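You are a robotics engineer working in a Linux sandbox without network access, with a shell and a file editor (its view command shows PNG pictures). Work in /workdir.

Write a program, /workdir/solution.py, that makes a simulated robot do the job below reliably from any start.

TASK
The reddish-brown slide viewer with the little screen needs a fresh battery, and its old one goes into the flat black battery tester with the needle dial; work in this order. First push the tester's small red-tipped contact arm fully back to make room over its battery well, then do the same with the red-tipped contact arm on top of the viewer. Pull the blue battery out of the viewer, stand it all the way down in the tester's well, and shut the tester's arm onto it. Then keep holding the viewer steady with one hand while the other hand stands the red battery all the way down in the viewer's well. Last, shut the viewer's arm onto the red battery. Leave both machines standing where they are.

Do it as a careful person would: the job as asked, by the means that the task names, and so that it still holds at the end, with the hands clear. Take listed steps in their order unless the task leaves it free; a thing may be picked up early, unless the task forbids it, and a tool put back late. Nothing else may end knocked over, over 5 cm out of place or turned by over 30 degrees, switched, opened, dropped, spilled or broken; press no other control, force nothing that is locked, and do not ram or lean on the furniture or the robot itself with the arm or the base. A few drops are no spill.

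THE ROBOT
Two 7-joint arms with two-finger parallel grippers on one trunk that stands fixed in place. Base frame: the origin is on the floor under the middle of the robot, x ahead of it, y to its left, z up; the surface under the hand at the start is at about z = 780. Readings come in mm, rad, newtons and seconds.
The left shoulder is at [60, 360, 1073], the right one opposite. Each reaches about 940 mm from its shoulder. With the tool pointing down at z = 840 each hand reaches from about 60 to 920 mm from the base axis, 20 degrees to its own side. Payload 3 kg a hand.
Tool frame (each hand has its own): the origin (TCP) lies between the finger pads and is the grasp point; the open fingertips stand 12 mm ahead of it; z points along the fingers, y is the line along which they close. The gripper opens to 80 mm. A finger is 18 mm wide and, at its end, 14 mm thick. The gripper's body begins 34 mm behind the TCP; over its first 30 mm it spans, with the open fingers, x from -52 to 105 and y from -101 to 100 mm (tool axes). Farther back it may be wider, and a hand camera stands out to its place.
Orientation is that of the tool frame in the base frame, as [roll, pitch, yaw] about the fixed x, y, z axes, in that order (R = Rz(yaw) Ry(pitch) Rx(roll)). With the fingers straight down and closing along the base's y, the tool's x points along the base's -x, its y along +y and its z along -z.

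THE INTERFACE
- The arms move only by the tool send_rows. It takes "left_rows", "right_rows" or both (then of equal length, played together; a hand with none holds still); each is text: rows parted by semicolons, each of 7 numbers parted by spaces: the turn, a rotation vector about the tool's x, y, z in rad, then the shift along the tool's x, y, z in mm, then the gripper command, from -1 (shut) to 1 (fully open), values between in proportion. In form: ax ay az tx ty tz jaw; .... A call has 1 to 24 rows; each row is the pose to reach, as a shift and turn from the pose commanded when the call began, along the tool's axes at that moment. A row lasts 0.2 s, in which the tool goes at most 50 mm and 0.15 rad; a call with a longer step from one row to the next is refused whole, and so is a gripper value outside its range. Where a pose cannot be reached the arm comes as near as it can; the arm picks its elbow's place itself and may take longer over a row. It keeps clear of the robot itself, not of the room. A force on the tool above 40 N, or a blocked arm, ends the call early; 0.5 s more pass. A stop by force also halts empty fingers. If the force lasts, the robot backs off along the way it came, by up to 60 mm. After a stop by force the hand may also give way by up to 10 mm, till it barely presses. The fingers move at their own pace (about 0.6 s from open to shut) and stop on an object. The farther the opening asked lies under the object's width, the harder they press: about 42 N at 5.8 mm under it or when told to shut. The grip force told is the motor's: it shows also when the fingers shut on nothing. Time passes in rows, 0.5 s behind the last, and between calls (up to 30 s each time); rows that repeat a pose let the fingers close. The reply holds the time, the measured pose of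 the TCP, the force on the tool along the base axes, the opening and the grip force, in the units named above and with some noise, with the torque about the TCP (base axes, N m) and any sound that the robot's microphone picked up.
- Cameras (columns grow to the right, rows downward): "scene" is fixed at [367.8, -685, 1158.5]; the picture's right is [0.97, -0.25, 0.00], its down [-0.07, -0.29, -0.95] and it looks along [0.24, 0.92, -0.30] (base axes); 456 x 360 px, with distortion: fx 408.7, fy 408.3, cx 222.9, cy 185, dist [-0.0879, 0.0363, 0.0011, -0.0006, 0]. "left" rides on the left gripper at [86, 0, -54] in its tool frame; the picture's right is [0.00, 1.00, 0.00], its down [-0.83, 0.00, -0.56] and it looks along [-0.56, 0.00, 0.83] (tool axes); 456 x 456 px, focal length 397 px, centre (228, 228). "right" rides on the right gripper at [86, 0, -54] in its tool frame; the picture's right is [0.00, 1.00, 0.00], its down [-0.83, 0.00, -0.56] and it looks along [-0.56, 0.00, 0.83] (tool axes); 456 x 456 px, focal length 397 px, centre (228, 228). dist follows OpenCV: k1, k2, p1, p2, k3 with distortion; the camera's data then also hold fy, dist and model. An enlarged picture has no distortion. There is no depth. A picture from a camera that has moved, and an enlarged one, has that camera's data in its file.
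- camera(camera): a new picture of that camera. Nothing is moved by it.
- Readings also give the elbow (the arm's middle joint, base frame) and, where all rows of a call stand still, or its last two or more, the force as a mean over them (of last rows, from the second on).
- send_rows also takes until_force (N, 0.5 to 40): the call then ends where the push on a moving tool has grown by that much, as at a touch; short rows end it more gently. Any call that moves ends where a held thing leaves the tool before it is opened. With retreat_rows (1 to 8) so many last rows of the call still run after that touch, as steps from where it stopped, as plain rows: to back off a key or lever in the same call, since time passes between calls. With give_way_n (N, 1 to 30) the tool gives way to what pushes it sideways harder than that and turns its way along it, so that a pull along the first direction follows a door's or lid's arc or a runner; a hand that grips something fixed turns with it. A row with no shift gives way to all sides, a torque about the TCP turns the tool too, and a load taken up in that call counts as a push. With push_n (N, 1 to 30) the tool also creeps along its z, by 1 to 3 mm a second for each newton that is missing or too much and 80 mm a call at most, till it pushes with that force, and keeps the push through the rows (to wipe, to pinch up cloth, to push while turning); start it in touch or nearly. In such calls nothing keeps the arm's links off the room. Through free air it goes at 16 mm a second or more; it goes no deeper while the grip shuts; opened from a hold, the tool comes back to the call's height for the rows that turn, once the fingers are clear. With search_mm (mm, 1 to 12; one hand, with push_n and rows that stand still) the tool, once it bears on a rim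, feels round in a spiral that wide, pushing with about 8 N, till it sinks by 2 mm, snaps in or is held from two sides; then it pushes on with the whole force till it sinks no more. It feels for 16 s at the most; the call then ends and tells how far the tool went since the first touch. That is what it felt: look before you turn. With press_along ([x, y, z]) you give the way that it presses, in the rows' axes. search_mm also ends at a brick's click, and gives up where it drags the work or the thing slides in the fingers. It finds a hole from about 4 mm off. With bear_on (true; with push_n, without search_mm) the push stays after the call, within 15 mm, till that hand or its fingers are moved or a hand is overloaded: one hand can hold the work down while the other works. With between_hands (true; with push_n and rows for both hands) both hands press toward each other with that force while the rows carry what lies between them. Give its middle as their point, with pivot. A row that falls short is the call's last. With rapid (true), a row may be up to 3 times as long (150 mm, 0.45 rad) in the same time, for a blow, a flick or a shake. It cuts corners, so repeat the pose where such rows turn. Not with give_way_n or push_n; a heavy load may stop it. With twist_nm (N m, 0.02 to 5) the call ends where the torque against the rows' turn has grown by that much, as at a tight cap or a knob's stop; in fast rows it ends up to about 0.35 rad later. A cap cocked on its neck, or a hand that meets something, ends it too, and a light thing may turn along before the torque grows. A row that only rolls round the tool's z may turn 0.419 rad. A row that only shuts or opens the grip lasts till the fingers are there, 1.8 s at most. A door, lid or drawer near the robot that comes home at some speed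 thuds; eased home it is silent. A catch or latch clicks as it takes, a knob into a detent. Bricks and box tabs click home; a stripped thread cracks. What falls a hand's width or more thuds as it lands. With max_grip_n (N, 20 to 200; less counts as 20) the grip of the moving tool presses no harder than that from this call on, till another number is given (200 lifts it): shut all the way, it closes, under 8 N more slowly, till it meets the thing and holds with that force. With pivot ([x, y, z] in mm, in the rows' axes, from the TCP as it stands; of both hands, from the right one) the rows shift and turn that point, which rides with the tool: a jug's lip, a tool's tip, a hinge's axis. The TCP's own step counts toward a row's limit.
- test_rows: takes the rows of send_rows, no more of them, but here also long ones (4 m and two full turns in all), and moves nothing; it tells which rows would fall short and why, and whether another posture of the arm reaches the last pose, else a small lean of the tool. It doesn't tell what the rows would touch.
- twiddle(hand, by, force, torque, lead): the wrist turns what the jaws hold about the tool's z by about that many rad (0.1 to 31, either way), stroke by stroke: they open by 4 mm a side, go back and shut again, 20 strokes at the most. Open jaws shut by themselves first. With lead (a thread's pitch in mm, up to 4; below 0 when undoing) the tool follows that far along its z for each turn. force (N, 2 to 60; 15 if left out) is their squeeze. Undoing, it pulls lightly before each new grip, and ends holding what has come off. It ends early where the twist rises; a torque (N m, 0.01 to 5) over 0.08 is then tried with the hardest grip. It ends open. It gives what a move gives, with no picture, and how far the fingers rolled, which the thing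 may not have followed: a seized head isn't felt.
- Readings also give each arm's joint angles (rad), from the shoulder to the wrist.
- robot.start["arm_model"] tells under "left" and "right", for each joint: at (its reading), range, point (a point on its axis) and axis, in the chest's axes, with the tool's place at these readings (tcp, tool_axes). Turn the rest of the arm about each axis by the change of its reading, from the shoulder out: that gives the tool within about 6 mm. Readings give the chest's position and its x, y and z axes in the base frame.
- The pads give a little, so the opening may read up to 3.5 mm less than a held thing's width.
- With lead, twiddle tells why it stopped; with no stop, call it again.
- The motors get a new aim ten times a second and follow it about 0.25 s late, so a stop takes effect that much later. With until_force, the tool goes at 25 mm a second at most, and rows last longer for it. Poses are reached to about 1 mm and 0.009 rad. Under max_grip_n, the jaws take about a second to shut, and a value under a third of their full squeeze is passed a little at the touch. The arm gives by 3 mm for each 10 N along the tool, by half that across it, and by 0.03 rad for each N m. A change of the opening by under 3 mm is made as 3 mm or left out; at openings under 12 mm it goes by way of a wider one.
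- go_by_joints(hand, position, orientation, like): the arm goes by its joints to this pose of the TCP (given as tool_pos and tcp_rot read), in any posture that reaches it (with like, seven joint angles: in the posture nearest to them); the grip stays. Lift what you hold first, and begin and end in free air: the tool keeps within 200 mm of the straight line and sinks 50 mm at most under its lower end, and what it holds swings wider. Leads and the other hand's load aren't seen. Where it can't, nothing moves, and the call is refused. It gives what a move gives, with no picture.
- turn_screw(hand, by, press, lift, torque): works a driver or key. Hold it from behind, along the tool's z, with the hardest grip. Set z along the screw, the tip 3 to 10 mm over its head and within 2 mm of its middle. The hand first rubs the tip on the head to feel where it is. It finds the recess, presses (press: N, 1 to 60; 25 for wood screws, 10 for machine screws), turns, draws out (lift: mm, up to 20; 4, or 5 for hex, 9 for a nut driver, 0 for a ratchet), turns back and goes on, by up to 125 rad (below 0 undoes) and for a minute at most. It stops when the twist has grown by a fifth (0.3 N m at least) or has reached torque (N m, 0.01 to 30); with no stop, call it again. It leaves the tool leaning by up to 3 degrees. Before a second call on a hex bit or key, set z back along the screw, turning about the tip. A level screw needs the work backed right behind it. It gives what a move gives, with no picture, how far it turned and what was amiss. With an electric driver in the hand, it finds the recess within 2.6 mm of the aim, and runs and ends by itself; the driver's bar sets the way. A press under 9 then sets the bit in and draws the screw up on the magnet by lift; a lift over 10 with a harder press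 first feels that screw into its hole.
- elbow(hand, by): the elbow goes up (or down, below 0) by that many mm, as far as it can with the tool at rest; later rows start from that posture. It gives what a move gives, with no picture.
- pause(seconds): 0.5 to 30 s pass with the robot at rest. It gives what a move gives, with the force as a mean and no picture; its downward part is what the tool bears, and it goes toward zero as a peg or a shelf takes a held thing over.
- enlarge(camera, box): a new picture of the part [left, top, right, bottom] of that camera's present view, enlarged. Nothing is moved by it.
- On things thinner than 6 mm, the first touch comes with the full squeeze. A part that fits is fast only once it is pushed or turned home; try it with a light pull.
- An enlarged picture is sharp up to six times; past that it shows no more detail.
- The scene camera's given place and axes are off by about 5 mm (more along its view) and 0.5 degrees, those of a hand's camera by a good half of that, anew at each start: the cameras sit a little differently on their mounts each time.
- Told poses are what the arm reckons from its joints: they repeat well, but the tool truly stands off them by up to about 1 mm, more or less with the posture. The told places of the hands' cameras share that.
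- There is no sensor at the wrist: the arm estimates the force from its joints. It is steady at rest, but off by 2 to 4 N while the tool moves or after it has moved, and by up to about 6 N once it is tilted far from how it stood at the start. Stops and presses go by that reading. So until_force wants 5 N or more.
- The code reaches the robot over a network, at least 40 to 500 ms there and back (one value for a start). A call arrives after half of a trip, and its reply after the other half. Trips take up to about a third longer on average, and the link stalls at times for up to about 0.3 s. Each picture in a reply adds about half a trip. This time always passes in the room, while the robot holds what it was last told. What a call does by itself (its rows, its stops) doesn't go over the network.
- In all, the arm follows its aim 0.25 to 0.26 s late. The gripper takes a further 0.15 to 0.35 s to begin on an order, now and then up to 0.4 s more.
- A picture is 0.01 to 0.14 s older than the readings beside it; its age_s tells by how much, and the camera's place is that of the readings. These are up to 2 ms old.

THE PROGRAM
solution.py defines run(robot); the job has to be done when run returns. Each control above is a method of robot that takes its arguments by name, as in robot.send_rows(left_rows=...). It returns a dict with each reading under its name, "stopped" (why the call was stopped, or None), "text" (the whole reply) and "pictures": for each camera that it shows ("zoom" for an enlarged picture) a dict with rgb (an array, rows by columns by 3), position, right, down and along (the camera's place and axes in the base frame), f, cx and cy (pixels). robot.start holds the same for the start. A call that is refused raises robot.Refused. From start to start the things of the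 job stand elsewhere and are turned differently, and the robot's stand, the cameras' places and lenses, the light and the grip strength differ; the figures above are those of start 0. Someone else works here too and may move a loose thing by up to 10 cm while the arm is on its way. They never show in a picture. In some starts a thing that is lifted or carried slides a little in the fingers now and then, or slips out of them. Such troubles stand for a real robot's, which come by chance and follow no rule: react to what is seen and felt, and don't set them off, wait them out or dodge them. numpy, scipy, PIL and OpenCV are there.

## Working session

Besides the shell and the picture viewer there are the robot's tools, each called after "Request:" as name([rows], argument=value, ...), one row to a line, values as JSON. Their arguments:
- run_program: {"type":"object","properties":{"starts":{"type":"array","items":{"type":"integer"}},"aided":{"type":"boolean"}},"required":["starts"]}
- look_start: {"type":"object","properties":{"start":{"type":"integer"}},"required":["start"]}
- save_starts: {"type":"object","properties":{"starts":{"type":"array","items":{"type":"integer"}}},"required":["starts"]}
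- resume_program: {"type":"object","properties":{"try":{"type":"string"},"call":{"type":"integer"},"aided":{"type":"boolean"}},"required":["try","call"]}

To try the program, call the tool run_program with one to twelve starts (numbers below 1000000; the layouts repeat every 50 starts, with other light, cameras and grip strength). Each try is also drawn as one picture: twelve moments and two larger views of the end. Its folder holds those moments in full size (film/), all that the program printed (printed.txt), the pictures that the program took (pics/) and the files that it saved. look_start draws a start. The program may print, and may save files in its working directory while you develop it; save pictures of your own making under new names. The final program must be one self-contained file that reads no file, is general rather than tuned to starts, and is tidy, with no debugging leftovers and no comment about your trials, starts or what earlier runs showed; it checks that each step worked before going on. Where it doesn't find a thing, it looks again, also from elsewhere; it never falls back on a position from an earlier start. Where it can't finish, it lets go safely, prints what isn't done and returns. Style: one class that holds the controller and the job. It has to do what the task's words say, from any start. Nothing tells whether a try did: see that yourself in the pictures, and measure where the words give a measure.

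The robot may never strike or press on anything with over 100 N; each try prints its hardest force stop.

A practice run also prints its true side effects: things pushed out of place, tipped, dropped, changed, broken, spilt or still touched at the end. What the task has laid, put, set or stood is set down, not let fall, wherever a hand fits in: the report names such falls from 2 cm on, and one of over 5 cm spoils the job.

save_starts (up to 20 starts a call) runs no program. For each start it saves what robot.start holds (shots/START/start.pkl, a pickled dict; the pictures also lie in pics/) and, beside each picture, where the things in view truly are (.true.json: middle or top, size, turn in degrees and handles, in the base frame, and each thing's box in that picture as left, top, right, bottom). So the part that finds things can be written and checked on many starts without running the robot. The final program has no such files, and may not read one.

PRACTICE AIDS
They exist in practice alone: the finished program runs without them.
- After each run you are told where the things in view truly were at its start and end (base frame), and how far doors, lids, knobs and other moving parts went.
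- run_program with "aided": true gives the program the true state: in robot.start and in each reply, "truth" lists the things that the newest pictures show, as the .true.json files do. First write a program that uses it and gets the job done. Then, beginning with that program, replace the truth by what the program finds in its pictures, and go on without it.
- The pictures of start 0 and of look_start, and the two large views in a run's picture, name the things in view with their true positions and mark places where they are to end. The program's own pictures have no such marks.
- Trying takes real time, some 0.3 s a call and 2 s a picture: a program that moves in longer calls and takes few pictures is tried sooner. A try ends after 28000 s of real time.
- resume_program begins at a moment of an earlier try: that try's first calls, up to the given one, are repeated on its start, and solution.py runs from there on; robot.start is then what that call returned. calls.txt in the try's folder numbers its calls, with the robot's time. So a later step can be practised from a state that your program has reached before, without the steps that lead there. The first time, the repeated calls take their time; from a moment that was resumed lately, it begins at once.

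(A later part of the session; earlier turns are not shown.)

```bash
cd /workdir; cat src/50_look.py src/20_plan.py
```

```text
    # ---------------------------------------------------------------- looking

    def face(self, name, lean, hands=HANDS, sector=ALL_ROUND):
        """Point a hand and its camera at a machine from a sector of the machine's frame. Gives the hand, or None."""
        origin, axes = self.frame(name)
        heading, extra = self.random.uniform((sector[0], -0.4), (sector[1], 0.4), (100, 2)).T
        turns = axes @ attitude(heading, lean + extra, 0)
        places = origin + axes @ [-25, -8, TOP[name]] - 130 * turns[:, :, 2]
        ways = [way for hand in hands for way in self.feasible(
            hand, turns, places[:, None], 25 * np.abs(extra), lambda owner, part: False, 0.1, 80)]
        return next((way["hand"] for way in cheapest(self.nearby(ways))[:4] if self.take_up(way)), None)

    def overlook(self, hand, x, y):
        """Hold the hand's camera high above a place on the table, looking straight down."""
        swivel = np.linspace(-1.5, 1.5, 7)
        turns = attitude(np.pi + swivel, CAMERA_TILT, np.pi)
        places = np.array([x, y, TABLE + 480]) - turns @ CAMERA_PLACE
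        ways = self.feasible(hand, turns, places[:, None], 18 * np.abs(swivel), lambda owner, part: False, 0, 80)
        return any(self.take_up(way) for way in ways[:2])

    def looks(self):
        """Pictures from where the hands are, from over each open and empty well, and from high above the table."""
        self.let_go()
        yield from map(self.view, HANDS)
        for name in list(self.machine):
            hand = self.is_open(name) and not self.loaded[name] and self.face(name, 0.2)
            if hand:
                yield self.view(hand)
        for hand, x, y in LOOKOUTS:
            if self.overlook(hand, x, y):
                yield self.view(hand)

    def find_machines(self, *names):
        missing = list(names)
        for view in self.looks():
            for name in missing.copy():
                fit = self.seek_machine(view, name)
                if trusted(fit, 40, 0.75):
                    self.machine[name] = np.r_[fit["pose"][:2], TABLE, fit["pose"][3]]
                    missing.remove(name)
            if not missing:
                return
        raise RuntimeError(f"the {missing[0]} is nowhere to be seen")

    def find_cell(self, colour):
        """Look for a battery till it shows clearly; failing that, go by the best of the likely sightings."""
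        fits = []
        for view in self.looks():
            for name in self.machine:
                if self.is_open(name) and not self.loaded[name] and self.in_well(view, colour, name):
                    self.loaded[name] = colour
                    return
            fit = self.seek_cell(view, colour)
            if trusted(fit, 30, 0.5):
                fits.append(fit)
                if fit["share"] > 0.62:
                    break
        if not fits:
            raise RuntimeError(f"the {colour} battery is nowhere to be seen")
        self.loose[colour] = best_fit(fits, 30)["pose"]

    def measure_clutter(self, middle):
        """See what really stands round a place where the table may be crowded, for plans to go by."""
        for hand in HANDS if middle[1] > 0 else HANDS[::-1]:
            views = [self.view(hand) for back in (10, 90) if self.overlook(hand, middle[0] - back, middle[1])]
            if len(views) == 2:
                self.clutter = dict(middle=middle, points=cKDTree(self.sight_clutter(*views, middle)))
                return

    def calibrate(self, hand):
        """Roll the hand above a machine and work out from three pictures how its camera is mounted."""
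        low, high = self.chain[hand]["low"][6], self.chain[hand]["high"][6]
        for name in ("tester", "tester", "viewer", "viewer"):
            if self.face(name, 0, [hand]):
                posture, fits = self.joints(hand), []
                rolls = (low + high) / 2 + np.array([-1.9, 0, 1.9])
                for roll in rolls if posture[6] < rolls[1] else rolls[::-1]:
                    way = np.r_[posture[:6], roll]
                    if self.go(hand, way) or self.park(OTHER[hand]) and self.go(hand, way):
                        fits.append(self.sight_machine(self.view(hand), name, self.machine[name], 4))
                if sum(trusted(fit, 40) for fit in fits) == 3:
                    return self.fit_mount(hand, name, fits)
                self.find_machines(name)
        raise RuntimeError(f"the {hand} camera gets no clear view of either machine")

    def check_machine(self, view, name):
        """Correct the machine's pose by the picture. False if it has moved so that plans have to be made anew."""
        known = self.machine[name]
        way = self.eye(view)[0] - known[:3] - TOP[name] * UP
        if way[2] < 0.45 * np.linalg.norm(way):
            return True
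        fit = self.sight_machine(view, name, known)
        if fit["shown"] < 20:
            return True
        if not trusted(fit, 20):
            self.find_machines(name)
            return False
        self.machine[name] = fit["pose"]
        return np.linalg.norm(fit["pose"][:2] - known[:2]) < 8 and abs(fit["pose"][3] - known[3]) < 0.08

    def check_arm(self, hand, name):
        """Read the contact arm's angle from a picture that shows it well, from one side after another if need be."""
        for sector in (None, *ARM_SECTORS):
            if sector:
                self.let_go()
                hand = self.face(name, 0.5, sector=sector) or hand
            view = self.view(hand)
            if self.check_machine(view, name):
                fit = self.sight_arm(view, name)
                if trusted(fit, 10, 0.45) and fit["telling"] > 2.5:
                    self.angle[name] = fit["pose"][3]
                    return
        raise RuntimeError(f"the {name}'s contact arm can't be made out")

    def check_load(self, view, colour, tilt=0.05):
        """Correct the carried battery's place in the hand by the picture. True if it is there and upright."""
        hand = view["hand"]
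        if not self.carried[hand]:
            return False
        fit = self.sight_load(view, colour)
        tcp, turn = self.tool(hand)
        if trusted(fit, 35, 0.45):
            foot, axis = cell_ends(fit["pose"])
            self.carried[hand] = ((foot - tcp) @ turn, axis @ turn)
        return turn[2] @ self.carried[hand][1] > np.cos(tilt)

    def in_well(self, view, colour, name):
        return trusted(self.sight_in_well(view, colour, name), 12, 0.45)

    def is_open(self, name):
        return self.angle[name] > ARM_OPEN - 0.028

    def is_shut(self, name):
        return self.angle[name] < ARM_SHUT + 0.04

    # ---------------------------------------------------------------- planning

    def feasible(self, hand, turns, paths, costs, touched, variety, gap=0.0, **notes):
        """The ways (fixed tool axes, a path that starts in free air) that the hand can follow, cheapest first."""
        keep, joints, postures, balls = np.arange(len(turns)), None, [], []
        rooms = np.full(len(turns), np.inf)
        for k in range(paths.shape[1]):
            joints, good = self.reach(hand, paths[keep, k], turns[keep], joints, variety)
            centres, radii = self.balls(hand, joints, gap)
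            rooms = np.minimum(rooms, self.room_gaps(centres, radii, touched))
            good &= rooms > 2
            postures, balls = [p[good] for p in postures + [joints]], [b[good] for b in balls + [centres]]
            keep, joints, rooms = keep[good], joints[good], rooms[good]
        chain = self.chain[hand]
        slack = np.min([np.minimum(p - chain["low"], chain["high"] - p).min(1) for p in postures], 0)
        costs = (costs[keep] + 0.5 * np.maximum(12 - rooms, 0) + 25 * np.maximum(0.2 - slack, 0)
                 + 2 * joints[:, 2] ** 2 + joints[:, 4] ** 2)
        return [dict(hand=hand, turn=turns[keep[i]], path=paths[keep[i]], joints=postures[0][i], cost=costs[i],
                     balls=np.stack([b[i] for b in balls]), radii=radii,
                     **{key: values[keep[i]] for key, values in notes.items()}) for i in np.argsort(costs)]

    def nearby(self, ways):
        """The ways, made dearer by how far their arm has to go to reach them."""
        return [dict(way, cost=way["cost"] + np.abs(way["joints"] - self.joints(way["hand"])).sum()) for way in ways]

    def ways_to_hold(self, name, hand, effort):
        """Ways to press the shut fingertips on a free patch of the machine's top; a well tilted hand is steadiest."""
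        origin, axes = self.frame(name)
        low, high = np.array(BODY[name], float)[:, :2]
        spots = np.clip(self.random.uniform(low, high, (3000 * effort, 2)), low + 11, high - 11)
        slot = (name == "viewer") & (np.abs(spots[:, 1]) < 8)
        spots = spots[~slot & ((spots[:, 0] < -35) | (spots[:, 1] < -35))]
        heading, lean = self.random.uniform((0, 0.15), (2 * np.pi, 1.35), (len(spots), 2)).T
        turns = attitude(heading, lean, self.random.choice([0, np.pi], len(spots)))
        edge = 12 * turns[:, :, 2] - 9 * turns[:, :, 0] * np.sign(turns[:, 2:, 0])
        places = origin + np.c_[spots, np.full(len(spots), TOP[name])] @ axes.T - edge
        costs = np.interp(lean, (0.8, 0.98, 1.35), (10, 2, 4)) + 0.06 * np.abs(spots - (low + high) / 2).sum(1)
        ways = self.feasible(hand, turns, np.stack([places + 50 * UP, places], 1), costs,
                             lambda owner, part: (owner, part) == (name, "body"), 0.2 * effort ** 0.7)
        return [dict(way, name=name) for way in ways]

    def push_place(self, name, turn, angle, anchor, spot, opening):
        """TCP at which the shut fingertips meet the arm, their anchor over spot (all in the machine frame)."""
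        axes = arm_axes(angle)
        away = axes[2] * (-1 if opening else 1)
        place = hinge(name) + np.r_[spot, 0] @ axes - anchor
        surface = ARM_SURFACE * [1, 1, 0 if opening else 1] + [0, 0, 0.5]
        starts, way = (hinge(name) + surface @ axes - place) @ turn, away @ turn + 1e-9
        bounds = (np.array([[-9, -14, -12], [9, 14, 12]])[:, None] - starts) / way
        enter, leave = bounds.min(0).max(1), bounds.max(0).min(1)
        return place - away * enter[enter < leave].min()

    def opening_path(self, name, turn):
        """TCP places that bring a fingertip corner under the arm's tip and carry it back to its stop."""
        corners = FINGER_END @ turn.T
        anchor = corners[np.argmax(corners[:, 1] + corners[:, 2])]
        outward = -turn[:, 2] * [1, 1, 0] / np.hypot(*turn[:2, 2])
        bearing = np.degrees(np.arctan2(outward[0], -outward[1]))
        offset = np.interp(abs(bearing), [0, 20, 45, 70, 90], [14, 9, 6.5, 4.5, 3])
        sweep = []
        for angle in np.linspace(self.angle[name], ARM_OPEN + 0.06, 10):
            deeper = 3 * np.clip(angle / 0.4, 0, 1)
            spot = (np.sign(bearing) * (offset - deeper), 36 - deeper)
            sweep.append(self.push_place(name, turn, angle, anchor, spot, True))
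        entry = sweep[0] - 6 * arm_axes(self.angle[name])[2]
        entry[2] = max(entry[2], TOP[name] + 3 - corners[:, 2].min())
        aside = entry + 14 * outward
        return np.array([aside + 65 * UP - 15 * turn[:, 2], aside, entry] + sweep[1:])

    def shutting_path(self, name, turn):
        """TCP places that bring the fingertips behind the arm and carry it down onto the battery."""
        corners = FINGER_END @ turn.T
        weights = np.exp(-(corners[:, 1] + corners[:, 2]) / 4)
        anchor = weights @ corners / weights.sum()
        sweep = [self.push_place(name, turn, angle, anchor, (0, 32 + 3 * np.cos(angle)), False)
                 for angle in np.linspace(self.angle[name], ARM_SHUT, 10)]
        behind = sweep[0] + 7 * arm_axes(self.angle[name])[2]
        return np.array([behind + 50 * UP, behind + 20 * UP, behind] + sweep[1:])

    def ways_to_swing(self, name, opening, effort):
        """Ways for either hand to push the contact arm open or shut."""
        origin, axes = self.frame(name)
        leans = (0.45, 1.05) if opening else (0.03, 0.7)
        bearing, lean = self.random.uniform((-2.1, leans[0]), (2.1, leans[1]), (100 * effort, 2)).T
        spin = self.random.choice([0, np.pi], len(lean))
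        local = attitude(bearing - np.pi / 2, lean, spin)
        make = self.opening_path if opening else self.shutting_path
        paths = origin + np.array([make(name, turn) for turn in local]) @ axes.T
        costs = 4 * (spin == 0) + 8 * np.abs(lean - (0.7 if opening else 0.25))
        return [way for hand in HANDS for way in self.feasible(
            hand, axes @ local, paths[:, [0, 1, 2, 5, 8, 11]], costs,
            lambda owner, part: owner == name and part != "control", 0.15 * effort ** 0.7)]

    def ways_at_well(self, name, effort):
        """Ways to have the fingers round the head of a battery that stands in the well; the carried one, if any."""
        origin, axes = self.frame(name)
        carrier, grips = self.carrier(), GRIPS
        if carrier:
            foot, axis = self.carried[carrier]
            if -foot @ axis < GRIP_HEIGHT - 4:
                return []
            lean = np.arctan2(axis[0], -axis[2])
            grips = np.array([(lean, np.pi), (-lean, 0)])
        grips = np.tile(grips, (90 * effort // len(grips), 1))
        lean, spin = grips.T
        skew = self.random.uniform(-0.44, 0.44, len(grips))
        turns = axes @ attitude(skew - np.pi / 2, lean, spin)
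        places = origin + FLOOR[name] * UP - (turns @ foot if carrier else grip_offset(turns))
        costs = 25 * skew ** 2 + 8 * np.abs(lean - 0.25) + 2 * (spin == 0)
        ways = [way for hand in ([carrier] if carrier else HANDS) for way in self.feasible(
            hand, turns, from_above(places), costs, lambda owner, part: owner == name and part != "control",
            0.15 * effort ** 0.7, CELL_GAP, grip=grips)]
        return self.nearby(ways) if carrier else ways

    def ways_to_pick(self, colour, effort):
        """Ways to grip a loose battery so that it can be stood up, else laid down or at least moved to free room."""
        pose = self.loose[colour]
        foot, axis = cell_ends(pose)

        def touched(owner, part):
            return owner in (colour, "table")

        if not lies(pose):
            grips = np.tile(GRIPS if axis[2] > 0 else np.vstack([GRIPS[:4], *[TIPPING_GRIPS] * 3]), (40 * effort, 1))
            turns = attitude(self.random.uniform(0, 2 * np.pi, len(grips)), *grips.T)
            places = pose[:3] - CELL_LENGTH / 2 * UP - grip_offset(turns)
            costs = 50.0 * (axis[2] < 0) * (grips[:, 0] < TIPPING_GRIPS[:, 0].min())
            gaps = self.random.choice([40, 56], len(grips))
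        else:
            skew, lean, spin, along, costs = np.vstack([self.random.uniform(low, high, (count * effort, 5))
                                                        for low, high, count in LYING_GRIPS]).T
            grips = np.c_[lean, np.pi * np.round(spin)]
            turns, places = attitude(pose[3] + skew, *grips.T), foot + np.outer(along, axis) + 4 * UP
            costs = costs + (100 if self.clutter else 30) * np.sin(2 * skew) ** 2 + 15 * np.abs(skew)
            askew = np.abs(skew) + self.random.uniform(0, 0.3, len(skew))
            gaps = np.array([40, 56, 72])[np.digitize(askew, (0.2, 0.75))]
        sightlines = np.linspace(pose[:3], places + turns @ CAMERA_PLACE, 7, axis=1)[:, 1:]
        swept = places[:, None] + np.outer(gaps / 2 + 7, np.linspace(-1, 1, 8))[..., None] * turns[:, None, :, 1]
        costs = costs + 30 * np.maximum(-self.room_gaps(swept, np.full(8, 12), touched), 0)
        costs, ways = costs + 6 * (gaps == 40) + 25 * (self.room_gaps(sightlines, np.zeros(6), touched) < 8), []
        for gap in np.unique(gaps):
            mine = gaps == gap
            ways += [dict(way, gap=gap) for hand in HANDS for way in self.feasible(
                hand, turns[mine], from_above(places[mine]), costs[mine], touched, 0.1 * effort, gap, grip=grips[mine])]
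        return ways

    def ways_to_set_down(self, hand):
        """Ways to put the carried battery down in line with the tester, as near upright as the grip allows."""
        (foot, axis), line = self.carried[hand], self.machine["tester"][0]
        x, y, heading = self.random.uniform((line - 90, -250, 0), (line + 50, 250, 2 * np.pi), (1000, 3)).T
        crosswise, lean = abs(axis[1]) > 0.5, np.arctan2(axis[0], -axis[2])
        tilts = self.random.choice([np.pi / 2] if crosswise else [0, np.pi / 2, np.pi], len(x))
        turns = attitude(heading, 0 if crosswise else lean - np.copysign(tilts, lean), np.pi)
        spots = np.c_[x, y, TABLE + rest_height(tilts)]
        room = self.room_gaps(spots[:, None], np.zeros(1), lambda owner, part: owner == "table")
        costs = 0.02 * np.abs(y) + 0.3 * np.maximum(120 - room, 0) + 32 * tilts + 8 * (turns @ axis)[:, 0]
        paths = from_above(spots - turns @ (foot + axis * CELL_LENGTH / 2))
        return cheapest(self.nearby(self.feasible(hand, turns, paths, costs, lambda owner, part: owner == "table",
                                                  0.15, 72, tilt=tilts)))

    def pair_up(self, name, ways_for):
        """The best of the ways together with a hold of the other hand that leaves it room, or (None, None)."""
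        best, chosen = np.inf, (None, None)
        for effort in (1, 5):
            holds = {}
            for way in cheapest(ways_for(effort)):
                if way["cost"] >= best:
                    break
                hand = OTHER[way["hand"]]
                if hand not in holds:
                    holds[hand] = self.ways_to_hold(name, hand, effort) + [self.holding] * self.holds(hand, name)
                options = [hold for hold in holds[hand] if hold["cost"] + way["cost"] < best]
                if not options:
                    continue
                centres, radii = np.stack([hold["balls"][-1] for hold in options]), options[0]["radii"]
                near = np.flatnonzero(ball_gaps(centres[:, ::4], radii[::4], way["balls"][-1], way["radii"]) > 8)
                for i, gap in zip(near, ball_gaps(centres[near], radii, way["balls"], way["radii"])):
                    cost = way["cost"] + options[i]["cost"] + max(28 - gap, 0)
                    if gap > 8 and cost < best:
                        best, chosen = cost, (way, options[i])
            if best < 22:
                break
        return chosen
```

```bash
cd /workdir; cat src/30_move.py src/10_kin.py src/90_run.py; cat dev/drop2.py; cat dev/drop.py; cat dev/aid.py; cat dev/ends4.py
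```

```text
    # ---------------------------------------------------------------- moving

    def tool(self, hand):
        return (np.array(self.state[hand + "_tool_pos"], float),
                Rotation.from_euler("xyz", self.state[hand + "_tcp_rot"]).as_matrix())

    def joints(self, hand):
        return np.array(self.state[hand + "_joint angles"], float)

    def carrier(self):
        return next((hand for hand in HANDS if self.carried[hand]), None)

    def holds(self, hand, name=None):
        """Whether the hand bears on a machine, or on the one named."""
        return bool(self.holding) and self.holding["hand"] == hand and name in (None, self.holding["name"])

    def settle_aim(self, hand, reply, place, turn):
        """Keep track of the commanded pose, from which the next rows count. True if the hand got there."""
        self.state = reply
        for side in HANDS:
            if reply[side + "_gripper_width"] < 1.5 * CELL_RADIUS:
                self.carried[side] = None
        reached, axes = self.tool(hand)
        twist = Rotation.from_matrix(axes.T @ turn).magnitude()
        arrived = not reply["stopped"] and np.linalg.norm(reached - place) < 2.5 and twist < 0.03
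        self.aim[hand] = (place, turn) if arrived else (reached, axes)
        return arrived

    def follow(self, hand, places, step=40.0, jaw=None, linger=0, **options):
        """Move through the places in straight lines, at most step mm a row. True if the hand got there."""
        start, turn = self.aim[hand]
        self.jaw[hand] = self.jaw[hand] if jaw is None else jaw
        points = [start]
        for place, most in zip(places, np.resize(step, len(places))):
            count = max(1, int(np.ceil(np.linalg.norm(place - points[-1]) / most)))
            points += list(np.linspace(points[-1], place, count + 1)[1:])
        points = points[1:] + [points[-1]] * linger
        for first in range(0, len(points), 24):
            start, axes = self.aim[hand]
            part = points[first:first + 24]
            twist = Rotation.from_matrix(axes.T @ turn).as_rotvec()
            rows = ";".join(" ".join(f"{value:.4f}" for value in (*twist, *((point - start) @ axes), self.jaw[hand]))
                            for point in part)
            arrived = self.settle_aim(hand, self.robot.send_rows(**{hand + "_rows": rows}, **options), part[-1], turn)
            if self.state["stopped"]:
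                return False
        return arrived

    def rise(self, hand, height):
        """Take the tool straight up to a height, slowly at first."""
        place = self.aim[hand][0]
        lift = max(height - place[2], 0)
        return self.follow(hand, place + np.outer([0.4, 1], UP) * lift, step=[9, 25])

    def set_jaw(self, hand, gap):
        if self.jaw[hand] != gap / 40 - 1:
            self.follow(hand, [], jaw=gap / 40 - 1, linger=1)

    def gaps(self, hand, postures):
        """For each posture, the gap to the room and the gap to the other arm."""
        centres, radii = self.present_balls(hand, postures)
        return np.c_[self.room_gaps(centres, radii), ball_gaps(centres, radii, *self.present_balls(OTHER[hand]))]

    def lifted(self, hand, joints, lifts):
        """The postures with the tool so much higher."""
        _, _, places, turns = self.forward(hand, joints)
        return self.reach(hand, places + np.outer(lifts, UP), turns, joints)[0]

    def route(self, hand, goal):
        """Postures to pass on a free way to the goal posture, or None: straight there, in an arch, or round about."""
        ends = np.array([self.joints(hand), goal])
        end_gaps = self.gaps(hand, ends)
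        if end_gaps[1].min() < 1:
            return None

        def free_part(a, b):
            postures = np.linspace(a, b, 3 + int(np.abs(b - a).max() / 0.05))
            from_ends = np.abs(postures[:, None] - ends).max(2)[..., None]
            wanted = np.minimum(28, (end_gaps - 3 + 25 * from_ends).min(1))
            free = np.r_[True, (self.gaps(hand, postures) > wanted).all(1)[1:], False]
            return postures[free.argmin() - 1], free[:-1].all()

        arches = ([ends[0], *self.lifted(hand, ends, [lift, lift]), goal] for lift in (0, 40, 80, 130))
        passed = next((arch for arch in arches if all(free_part(a, b)[1] for a, b in zip(arch, arch[1:]))), None)
        passed, stops = passed or self.detour(hand, ends, free_part), []
        while len(passed) > 1:
            last = next(i for i in range(len(passed) - 1, 0, -1) if i == 1 or free_part(passed[0], passed[i])[1])
            passed = passed[last:]
            stops.append(passed[0])
        return stops or None

    def detour(self, hand, ends, free_part):
        """Postures that join the two ends, if any are found; a random tree grows from each till they meet."""
        chain, trees = self.chain[hand], ([[ends[0]]], [[ends[1]]])

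        def grow(tree, target):
            branch = min(tree, key=lambda branch: np.linalg.norm(branch[-1] - target))
            posture, arrived = free_part(branch[-1], target)
            if arrived or np.abs(posture - branch[-1]).max() > 0:
                tree.append(branch + [posture])
            return arrived

        for turn in range(500):
            near, far = trees[turn % 2], trees[1 - turn % 2]
            tip = near[self.random.integers(len(near))][-1]
            target = tip + self.random.uniform(0, 0.6) * (self.rest[hand] - tip) + self.random.normal(0, 0.15, 7)
            grow(near, np.clip(target, chain["low"], chain["high"]))
            if grow(far, near[-1][-1]):
                return trees[0][-1] + trees[1][-1][::-1]
        return []

    def hop(self, hand, goal, pose=None):
        """Go to the posture straight in joint space; by halves if the tool would stray or the robot refuses."""
        start = self.joints(hand)
        _, _, places, turns = self.forward(hand, np.linspace(start, goal, 11))
        stray = np.linalg.norm(places - np.linspace(places[0], places[-1], 11), axis=1).max()
        if stray < 170 and places[:, 2].min() > places[[0, -1], 2].min() - 35:
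            place, turn = pose or (places[-1], turns[-1])
            try:
                reply = self.robot.go_by_joints(hand=hand, position=place.tolist(), like=goal.tolist(),
                                                orientation=Rotation.from_matrix(turn).as_euler("xyz").tolist())
                return self.settle_aim(hand, reply, place, turn)
            except self.robot.Refused:
                if np.abs(goal - start).max() < 0.5:
                    return False
        return self.hop(hand, (start + goal) / 2) and self.hop(hand, goal, pose)

    def go(self, hand, goal, pose=None):
        stops = self.route(hand, goal)
        return stops is not None and all(self.hop(hand, stop) for stop in stops[:-1]) and self.hop(hand, goal, pose)

    def park(self, hand):
        """Take the arm to its own side, the other one first if that one bars the way."""
        if np.abs(self.joints(hand) - self.rest[hand]).max() < 0.2 or self.go(hand, self.rest[hand]):
            return True
        other = OTHER[hand]
        return not self.holds(other) and self.go(other, self.rest[other]) and self.go(hand, self.rest[hand])

    def take_up(self, way):
        """Bring the hand to the start of a way; an idle other arm that is near or in the way is sent aside."""
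        hand, other, pose = way["hand"], OTHER[way["hand"]], (way["path"][0], way["turn"])
        gap = ball_gaps(way["balls"], way["radii"], *self.present_balls(other)).min()
        if self.holds(other):
            return self.go(hand, way["joints"], pose)
        if self.carried[other]:
            roomy = gap > 6
        else:
            roomy = min(gap, self.gaps(hand, np.linspace(self.joints(hand), way["joints"], 10))[1:, 1].min()) > 30
        return roomy and self.go(hand, way["joints"], pose) or self.park(other) and self.go(hand, way["joints"], pose)

    def hold(self, way):
        """Press one hand's fingertips on a machine's top and leave them bearing on it."""
        hand, name = way["hand"], way["name"]
        self.set_jaw(hand, 0)
        spot = way["path"][-1] - self.machine[name][:3]
        if not (self.take_up(way) and self.check_machine(self.view(hand), name)):
            return False
        spot = spot + self.machine[name][:3]
        self.holding = dict(way, cost=0)
        self.follow(hand, [spot + 20 * UP], step=30)
        self.follow(hand, [spot + 5 * UP, spot - 5 * UP], step=[5, 1.5], until_force=7)
        if abs(self.tool(hand)[0][2] - spot[2]) > 3.5:
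            return False
        self.follow(hand, [], linger=4, push_n=HOLD_FORCE, bear_on=True, press_along=(-way["turn"][2]).tolist())
        self.holding["balls"] = self.present_balls(hand)[0]
        return self.still_held()

    def still_held(self):
        return bool(self.holding) and self.state[self.holding["hand"] + "_wrist_force"][2] > 0.4 * HOLD_FORCE

    def let_go(self):
        """Lift the hand that bears on a machine, as far as the other arm leaves room."""
        if self.holding:
            hand, self.holding = self.holding["hand"], None
            self.aim[hand], lifts = self.tool(hand), np.array([20, 30, 40, 50])
            gaps = self.gaps(hand, self.lifted(hand, np.tile(self.joints(hand), (4, 1)), lifts))[:, 1]
            self.rise(hand, self.aim[hand][0][2] + lifts[np.argmax(np.minimum(gaps, 12) + lifts / 100)])

class BatterySwap:
    """The controller of both arms and the job that they do.

    A way is a plan for one hand: fixed tool axes (turn), TCP places (path), the posture at its start, the balls
    that the arm fills along it, and a cost. A carried battery is kept as its foot and axis in the tool frame.
    """

    def __init__(self, robot):
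        self.robot = robot
        self.state = robot.start
        self.random = np.random.default_rng(1)
        self.chain = {hand: self.read_chain(hand) for hand in HANDS}
        self.aim = {hand: self.tool(hand) for hand in HANDS}
        self.jaw = {hand: 1.0 for hand in HANDS}
        self.rest = {hand: self.reach(hand, np.array([[380, 470 * SIDE[hand], 1080]]),
                                      attitude([np.pi], 0, 0))[0][0] for hand in HANDS}
        self.mount = {hand: np.zeros(6) for hand in HANDS}
        self.machine = {}
        self.angle = {"tester": 0.0, "viewer": ARM_SHUT}
        self.loaded = {"tester": None, "viewer": "blue"}
        self.loose = {}
        self.carried = {hand: None for hand in HANDS}
        self.holding = None
        self.back, self.clutter = NEAREST_BACK, None

    # ---------------------------------------------------------------- kinematics

    def read_chain(self, hand):
        model = self.state["arm_model"][hand]
        axes, origin = np.array(self.state["chest axes"]), np.array(self.state["chest position"])
        axis = np.array(model["axis"]) @ axes
        axis /= np.linalg.norm(axis, axis=1, keepdims=True)
        limits = np.array(model["range"]) + [0.16, -0.16]
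        limits[3, 0] = 0.62
        return dict(at=np.array(model["at"]), low=limits[:, 0], high=limits[:, 1], axis=axis,
                    cross=np.cross(np.eye(3), axis[:, None]), point=np.array(model["point"]) @ axes + origin,
                    tcp=np.array(model["tcp"]) @ axes + origin,
                    tool=Rotation.from_matrix((np.array(model["tool_axes"]) @ axes).T).as_matrix())

    def forward(self, hand, joints):
        """Points and axes of the joints, the TCP and the tool axes for postures (n, 7)."""
        chain = self.chain[hand]
        turn, shift, points, axes = np.eye(3)[None], np.zeros((len(joints), 3)), [], []
        for j, cross in enumerate(chain["cross"]):
            points.append(turn @ chain["point"][j] + shift)
            angle = (joints[:, j] - chain["at"][j])[:, None, None]
            turn = turn @ (np.eye(3) + np.sin(angle) * cross + (1 - np.cos(angle)) * (cross @ cross))
            axes.append(turn @ chain["axis"][j])
            shift = points[-1] - turn @ chain["point"][j]
        return np.stack(points, 1), np.stack(axes, 1), turn @ chain["tcp"] + shift, turn @ chain["tool"]

    def reach(self, hand, places, turns, joints=None, variety=0.0):
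        """Postures for n tool poses, and which of the poses they attain; variety scatters elbow and wrist."""
        chain = self.chain[hand]
        if joints is None:
            way = places - chain["point"][0]
            joints = np.tile([0, 0.4, 0, 1.7, 0, 1.0, 0], (len(places), 1))
            joints[:, 0] = -SIDE[hand] * np.arctan2(way[:, 1], way[:, 0])
            swivel, roll = variety * self.random.normal(size=(2, len(places)))
            joints += np.outer(swivel, [-0.8, 0, 1, 0, 0, 0, 0]) + np.outer(roll, [0, 0, 0, 0, 2, 0, 0])
            _, axes, _, tool = self.forward(hand, joints)
            rest = tool.transpose(0, 2, 1) @ turns
            roll = np.arctan2(rest[:, 1, 0] - rest[:, 0, 1], rest[:, 0, 0] + rest[:, 1, 1])
            middle = (chain["low"][6] + chain["high"][6]) / 2
            roll *= np.sum(axes[:, 6] * tool[:, :, 2], 1)
            joints[:, 6] = (roll - middle + np.pi) % (2 * np.pi) + middle - np.pi
        joints, busy = np.clip(joints, chain["low"], chain["high"]), np.arange(len(places))
        for _ in range(25):
            if not len(busy):
                break
            points, axes, tcp, tool = self.forward(hand, joints[busy])
            twist = Rotation.from_matrix(turns[busy] @ tool.transpose(0, 2, 1)).as_rotvec()
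            error = np.hstack([(places[busy] - tcp) / 300, twist])
            motion = np.concatenate([np.cross(axes, tcp[:, None] - points) / 300, axes], 2)
            step = motion @ np.linalg.solve(motion.transpose(0, 2, 1) @ motion + 0.002 * np.eye(6), error[..., None])
            step = step[..., 0] * np.minimum(1, 0.4 / (np.abs(step).max(1) + 1e-9))
            short = np.abs(error).max(1) > 0.002
            busy = busy[short]
            joints[busy] = np.clip(joints[busy] + step[short], chain["low"], chain["high"])
        return joints, ~np.isin(np.arange(len(places)), busy)

    # ---------------------------------------------------------------- clearances

    def balls(self, hand, joints, gap=0.0, load=None):
        """Balls that cover the arm at postures (n, 7); the first eight are the fingers and their load."""
        side = SIDE[hand]
        finger = ((7, 3, 11), (12, -14, 12), (16, -27, 12))
        parts = [(0, k * (gap / 2 + y), z, r) for k in (-1, 1) for y, z, r in finger]
        parts += [(*(load[0] + load[1] * along), 16) if load else (0, 0, 0, 5) for along in (12, 36)]
        parts += [(x, y, -42, 9) for x in (-11, 11) for y in np.linspace(-92, 92, 12)]
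        parts += [(0, y, z, 24) for y in np.linspace(-80, 80, 7) for z in (-59, -84)]
        parts += [(-40, y, z, 14) for y in (-6, 6) for z in (-55, -74)]
        parts += [(45, 0, -84, 12), (65, 0, -75, 12), (92, 0, -64, 26)]
        parts += [(0, side * 64, -130, 31), (0, -side * 76, -114, 26)]
        parts += [(0, 0, z, r) for z, r in ((-125, 47), (-160, 50), (-200, 52), (-245, 52))]
        parts = np.array(parts, float)
        points, axes, tcp, tool = self.forward(hand, joints)
        shoulder, upper, elbow, wrist = points[:, 0], points[:, 2], points[:, 3], points[:, 4]
        along, aside = side * axes[:, 4], -side * axes[:, 5]
        links = [(wrist + along * a + aside * b, r) for a, b, r in (
            (0, 0, 62), (0, 45, 62), (0, 92, 60), (70, 80, 48), (130, 65, 48), (190, 35, 55), (250, 0, 62),
            (310, 0, 65), (370, 0, 65))]
        links += [(elbow + axes[:, 3] * k, 66) for k in (-50, 50)]
        links += [(shoulder + (upper - shoulder) * k, 70) for k in (0.3, 0.6, 0.9)]
        centres = np.concatenate([parts[:, :3] @ tool.transpose(0, 2, 1) + tcp[:, None],
                                  np.stack([centre for centre, _ in links], 1)], 1)
        return centres, np.r_[parts[:, 3], [radius for _, radius in links]]

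    def present_balls(self, hand, joints=None):
        joints = self.joints(hand)[None] if joints is None else joints
        return self.balls(hand, joints, self.state[hand + "_gripper_width"], self.carried[hand])

    def frame(self, name):
        return self.machine[name][:3], about_z(self.machine[name][3])

    def boxes(self):
        """What stands on the table, as (owner, part, origin, axes, low corner, high corner)."""
        found = []
        for name in self.machine:
            origin, axes = self.frame(name)
            pivot = hinge(name)
            parts = {"body": BODY[name], "control": CONTROL[name], "post": ((-9, 17, 0), (9, 24, pivot[2] + 4))}
            if self.loaded[name]:
                parts["cell"] = ((-13, -13, 0), (13, 13, pivot[2]))
            found += [(name, part, origin, axes, *corners) for part, corners in parts.items()]
            found.append((name, "arm", origin + axes @ pivot, axes @ arm_axes(self.angle[name]).T,
                          (-8, 0, 0), (8, TIP_FAR, 6)))
        return found + [(colour, "cell", pose[:3], cell_axes(pose), (-15, -15, -25), (15, 15, 27))
                        for colour, pose in self.loose.items()]

    def hand_boxes(self, hand):
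        """The hand's fingers and their load, in the same form."""
        (tcp, turn), half = self.tool(hand), self.state[hand + "_gripper_width"] / 2
        found = [(hand, "finger", tcp, turn, (-10, y - 7, -25), (10, y + 7, 13)) for y in (-half - 8, half + 8)]
        if self.carried[hand]:
            foot, axis = np.array(self.carried[hand]) @ turn.T
            axes = cell_axes(cell_pose(foot, axis))
            found.append((hand, "cell", tcp + foot, axes, (-13, -13, 0), (13, 13, CELL_LENGTH)))
        return found

    def crowding(self, places, margin):
        """How high other things may stand at places near the back and the ends of the table."""
        back = np.interp(places[..., 0] + margin - self.back, [0, 15, 80, 90, 150, 190], [0, 55, 55, 85, 85, 260])
        return np.maximum(back, np.interp(np.abs(places[..., 1]), [400, 440], [0, 35]))

    def room_gaps(self, centres, radii, touched=lambda owner, part: False):
        """Least gap to the room for each set of balls; the fingers may meet the parts that touched names."""
        crowded = self.crowding(centres, radii / 2)
        if self.clutter:
            crowded[(np.linalg.norm(centres[..., :2] - self.clutter["middle"], axis=-1) < 150) & (crowded < 100)] = 0
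        gaps = centres[..., 2] - TABLE - crowded
        if touched("table", "top"):
            gaps[..., :8] = np.inf
        if self.clutter:
            gaps = np.minimum(gaps, self.clutter["points"].query(centres, distance_upper_bound=120)[0] - 3)
        gaps = np.minimum(gaps, np.hypot(centres[..., 0], centres[..., 1]) - 130)
        for owner, part, origin, axes, low, high in self.boxes():
            first = 8 if touched(owner, part) else 0
            local = (centres[..., first:, :] - origin) @ axes
            outside = np.linalg.norm(local - np.clip(local, low, high), axis=-1)
            gaps[..., first:] = np.minimum(gaps[..., first:], outside)
        return (gaps - radii).min(-1)



def run(robot):
    BatterySwap(robot).work()

_ins=B_.insert;DONE=set();RNG=np.random.default_rng()
def _ins2(self,hand,colour,name):
    if colour not in DONE and self.carried[hand]:
        DONE.add(colour);self.let_go()
        foot,axis=self.carried[hand]
        T=self.machine["tester"];x,y,heading=(RNG.uniform((T[0]+240,T[1]-280,0),(T[0]+256,T[1]-240,2*np.pi),(900,3)) if colour=="red" else RNG.uniform((T[0]+160,T[1]-540,0),(T[0]+180,T[1]-460,2*np.pi),(900,3))).T
        lean,tilt=np.arctan2(axis[0],-axis[2]),0.5
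        turns=attitude(heading,lean-np.copysign(tilt,lean),np.pi)
        spots=np.c_[x,y,np.full(len(x),TABLE+(104 if colour=="red" else 60))]
        ok=np.array([self.support(p)==0 for p in spots])
        ways=self.feasible(hand,turns,from_above(spots-turns@(foot+axis*25))[:,1:],RNG.uniform(0,60,len(x))+100*~ok,lambda o,p:False,0.15,56)
        if ways and self.take_up(ways[0]) and self.carried[hand]:
            self.follow(hand,[ways[0]['path'][-1]],step=8);self.release(hand,56,ways[0]['path'][0,2])
            log(self,'DROPPED',colour,fmt(ways[0]['path'][-1]-T[:3]))
            return False
    return _ins(self,hand,colour,name)
B_.insert=_ins2

_ins=B_.insert;DONE=set();RNG=np.random.default_rng()
def _ins2(self,hand,colour,name):
    if colour not in DONE and self.carried[hand]:
        DONE.add(colour);self.let_go()
        foot,axis=self.carried[hand]
        T=self.machine["tester"];x,y,heading=RNG.uniform((T[0]+120,T[1]-460,0),(T[0]+250,T[1]+200,2*np.pi),(900,3)).T
        lean,tilt=np.arctan2(axis[0],-axis[2]),0.5
        turns=attitude(heading,lean-np.copysign(tilt,lean),np.pi)
        spots=np.c_[x,y,np.full(len(x),TABLE+92)]
        ok=np.array([self.support(p)==0 for p in spots])
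        ways=self.feasible(hand,turns,from_above(spots-turns@(foot+axis*25))[:,1:],RNG.uniform(0,60,len(x))+100*~ok,lambda o,p:False,0.15,56)
        if ways and self.take_up(ways[0]) and self.carried[hand]:
            self.follow(hand,[ways[0]['path'][-1]],step=8);self.release(hand,56,ways[0]['path'][0,2])
            log(self,'DROPPED',colour,fmt(ways[0]['path'][-1]-T[:3]))
            return False
    return _ins(self,hand,colour,name)
B_.insert=_ins2


import pickle, time, sys, traceback
T0=time.time();LOG=open('log.txt','w');DEPTH=[0];N=[0];TRUTH=[[]];B_=BatterySwap
def fmt(v):
        if 'rgb' in v: return '#%d'%v['n']
        if 'share' in v: return 'fit(%.0f %.2f %s%s)'%(v['shown'],v['share'],fmt(v.get('pose',0)),' tell %.1f'%v['telling'] if 'telling' in v else '')
        if 'cost' in v: return 'way(%s c%.0f lean%.2f%s)'%(v['hand'],v['cost'],np.arccos(-v['turn'][2,2]),' g%s'%fmt(v['grip']) if 'grip' in v else '')
        return '{'+', '.join('%s:%s'%(k,fmt(x)) for k,x in v.items())+'}'
    if isinstance(v,np.ndarray): return '['+' '.join(('%.1f' if abs(x)>7 else '%.3f')%x for x in v.ravel()[:9])+']'
    if isinstance(v,(tuple,list)): return '('+', '.join(map(fmt,v[:4]))+')'
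    if callable(v): return '_'
    if isinstance(v,(float,np.floating)): return '%.2f'%v
    return str(v)
def log(self,*a): print('%5.0f %4d %3d'%(self.state['time_s'],time.time()-T0,CALLS[0]),' '*DEPTH[0],*a,file=LOG,flush=True)
CALLS=[0]
def wrap_(name,enter=False,extra=None):
    f=getattr(B_,name)
    def g(self,*a,**k):
        if enter: log(self,'>',name,*map(fmt,a))
        DEPTH[0]+=1
        try: r=f(self,*a,**k)
        finally: DEPTH[0]-=1
        if not enter or r is not None or extra: log(self,'<' if enter else '=',name,*map(fmt,a),'->',fmt(r),extra(self,r,*a) if extra else '')
        return r
    setattr(B_,name,g)
def t_machine(self,r,view,name,*a):
    w=[t for t in view['truth'] if t['name'].startswith(name) and t['name'].endswith(' well')]
    if not w or 'pose' not in r: return ''
    e=r['pose'][:2]-w[0]['top'][:2];return 'ERR %.1f %.1f %.1f yaw %.1f'%(*e,r['pose'][2]-780,(np.degrees(r['pose'][3])-w[0]['yaw']+180)%360-180)
def t_arm(self,r,view,name):
    return ' '.join('deg %.1f TRUE %.1f'%(np.degrees(r['pose'][3]),t['now']) for t in view['truth'] if t['name']==name+' contact arm')
def t_cell(self,r,view,*a):
    B=[t for t in view['truth'] if t['name']=='battery']
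    if not B or 'pose' not in r: return ''
    t=min(B,key=lambda t:np.linalg.norm(t['centre']-r['pose'][:3]));return 'ERR %.1f %.1f %.1f tilt %.1f TRUE %d'%(*(r['pose'][:3]-t['centre']),np.degrees(r['pose'][4]),t['tilt'])
for n in 'swing pull pick set_down lower insert find_machines find_cell calibrate hold stand_clear measure_clutter'.split(): wrap_(n,True)
for n in 'pair_up face overlook'.split(): wrap_(n)
wrap_('fit_mount',extra=lambda self,r,hand,name,f:fmt(self.mount[hand])+fmt(self.machine[name]))
wrap_('grasp',extra=lambda self,r,hand,*a:'w %.1f'%self.state[hand+'_gripper_width'])
wrap_('release',extra=lambda self,r,hand,*a:'')
wrap_('seek_machine',extra=t_machine);wrap_('sight_arm',extra=t_arm)
for n in 'sight_loose sight_load sight_in_well seek_cell'.split(): wrap_(n,extra=t_cell)
_sm=B_.sight_machine
def _sm2(self,view,name,*a):
    r=_sm(self,view,name,*a)
    if sys._getframe(1).f_code.co_name!='seek_machine': log(self,'= sight_machine',fmt(view),name,fmt(r),t_machine(self,r,view,name))
    return r
B_.sight_machine=_sm2
_settle=B_.settle_aim
def _s2(self,hand,reply,place,turn):
    had=self.carrier();ok=_settle(self,hand,reply,place,turn);CALLS[0]+=1
    if reply['stopped']: log(self,'STOP',sys._getframe(2).f_code.co_name,reply['stopped'][:110],'short',fmt(place-self.tool(hand)[0]),'F',reply[hand+'_wrist_force'])
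    elif not ok: log(self,'SHORT',sys._getframe(2).f_code.co_name,fmt(place-self.tool(hand)[0]),'F',reply[hand+'_wrist_force'])
    if had and not self.carrier(): log(self,'LOST',had)
    return ok
B_.settle_aim=_s2
_view=B_.view
def _v2(self,hand):
    cam=self.robot.camera;got=[]
    class P:
        def camera(s,**k): got.append(cam(**k));return got[0]
    real,self.robot=self.robot,P()
    try: v=_view(self,hand)
    finally: self.robot=real
    T=got[0].get('truth') or [];T=T['things'] if isinstance(T,dict) else T
    N[0]+=1;CALLS[0]+=1;tag=sys._getframe(1).f_code.co_name;v.update(n=N[0],truth=T)
    pickle.dump(dict(pic=got[0]['pictures'][hand],truth=T,state={k:x for k,x in self.state.items() if k not in('pictures','truth','text')},hand=hand,tag=tag,
        me={k:getattr(self,k) for k in 'mount machine angle loaded loose carried back'.split()}),open('%02d_%s_%s.pkl'%(N[0],hand,tag),'wb'))
    return v
B_.view=_v2
_hop=B_.hop
def _h2(self,hand,goal,pose=None):
    real=self.robot
    if type(real).__name__=='P': return _hop(self,hand,goal,pose)
    class P:
        proxy=1;Refused=real.Refused
        def go_by_joints(s,**k):
            try: return real.go_by_joints(**k)
            except real.Refused as e:
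                log(self,'REFUSED',hand,str(e)[:300],'from',fmt(self.joints(hand)),'to',fmt(np.array(k['like'])),'gaps',fmt(self.gaps(hand,np.linspace(self.joints(hand),k['like'],30)).min(0)));raise
    self.robot=P()
    try: return _hop(self,hand,goal,pose)
    finally: self.robot=real
B_.hop=_h2
_route=B_.route
def _r2(self,hand,goal):
    r=_route(self,hand,goal)
    if r is None: log(self,'NOROUTE',hand,fmt(self.gaps(hand,np.array([self.joints(hand),goal]))))
    return r
B_.route=_r2
from replay import *
import solution_041 as O
b=make();out=pickle.load(open('ends.pkl','rb'));bad=n=diff=0
for o in out:
    t=o['truth']
    if not o['lying'] and n%4 and t['tilt']==0 and '046' not in o['f']: n+=1;continue
    n+=1;d,v=load2(b,o['f']);p=b.loose[o['col']];fit=b.sight_loose(v,o['col'],p)
    diff+=b.has_colour(v,o['col'],fit['pose'])!=O.BatterySwap.has_colour(b,v,o['col'],fit['pose'])
    e=np.linalg.norm((fit['pose'][:3]-t['centre'])[:2]);tl=abs(np.degrees(np.arccos(np.cos(fit['pose'][4])))-t['tilt'])
    if e>5.5 or tl>30: bad+=1;print(o['f'],o['col'],round(e,1),round(tl),round(fit['shown']),round(fit['share'],2),[(round(f['shown']),round(f['share'],2)) for f in o['fits']])
print(bad,n,diff)
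```

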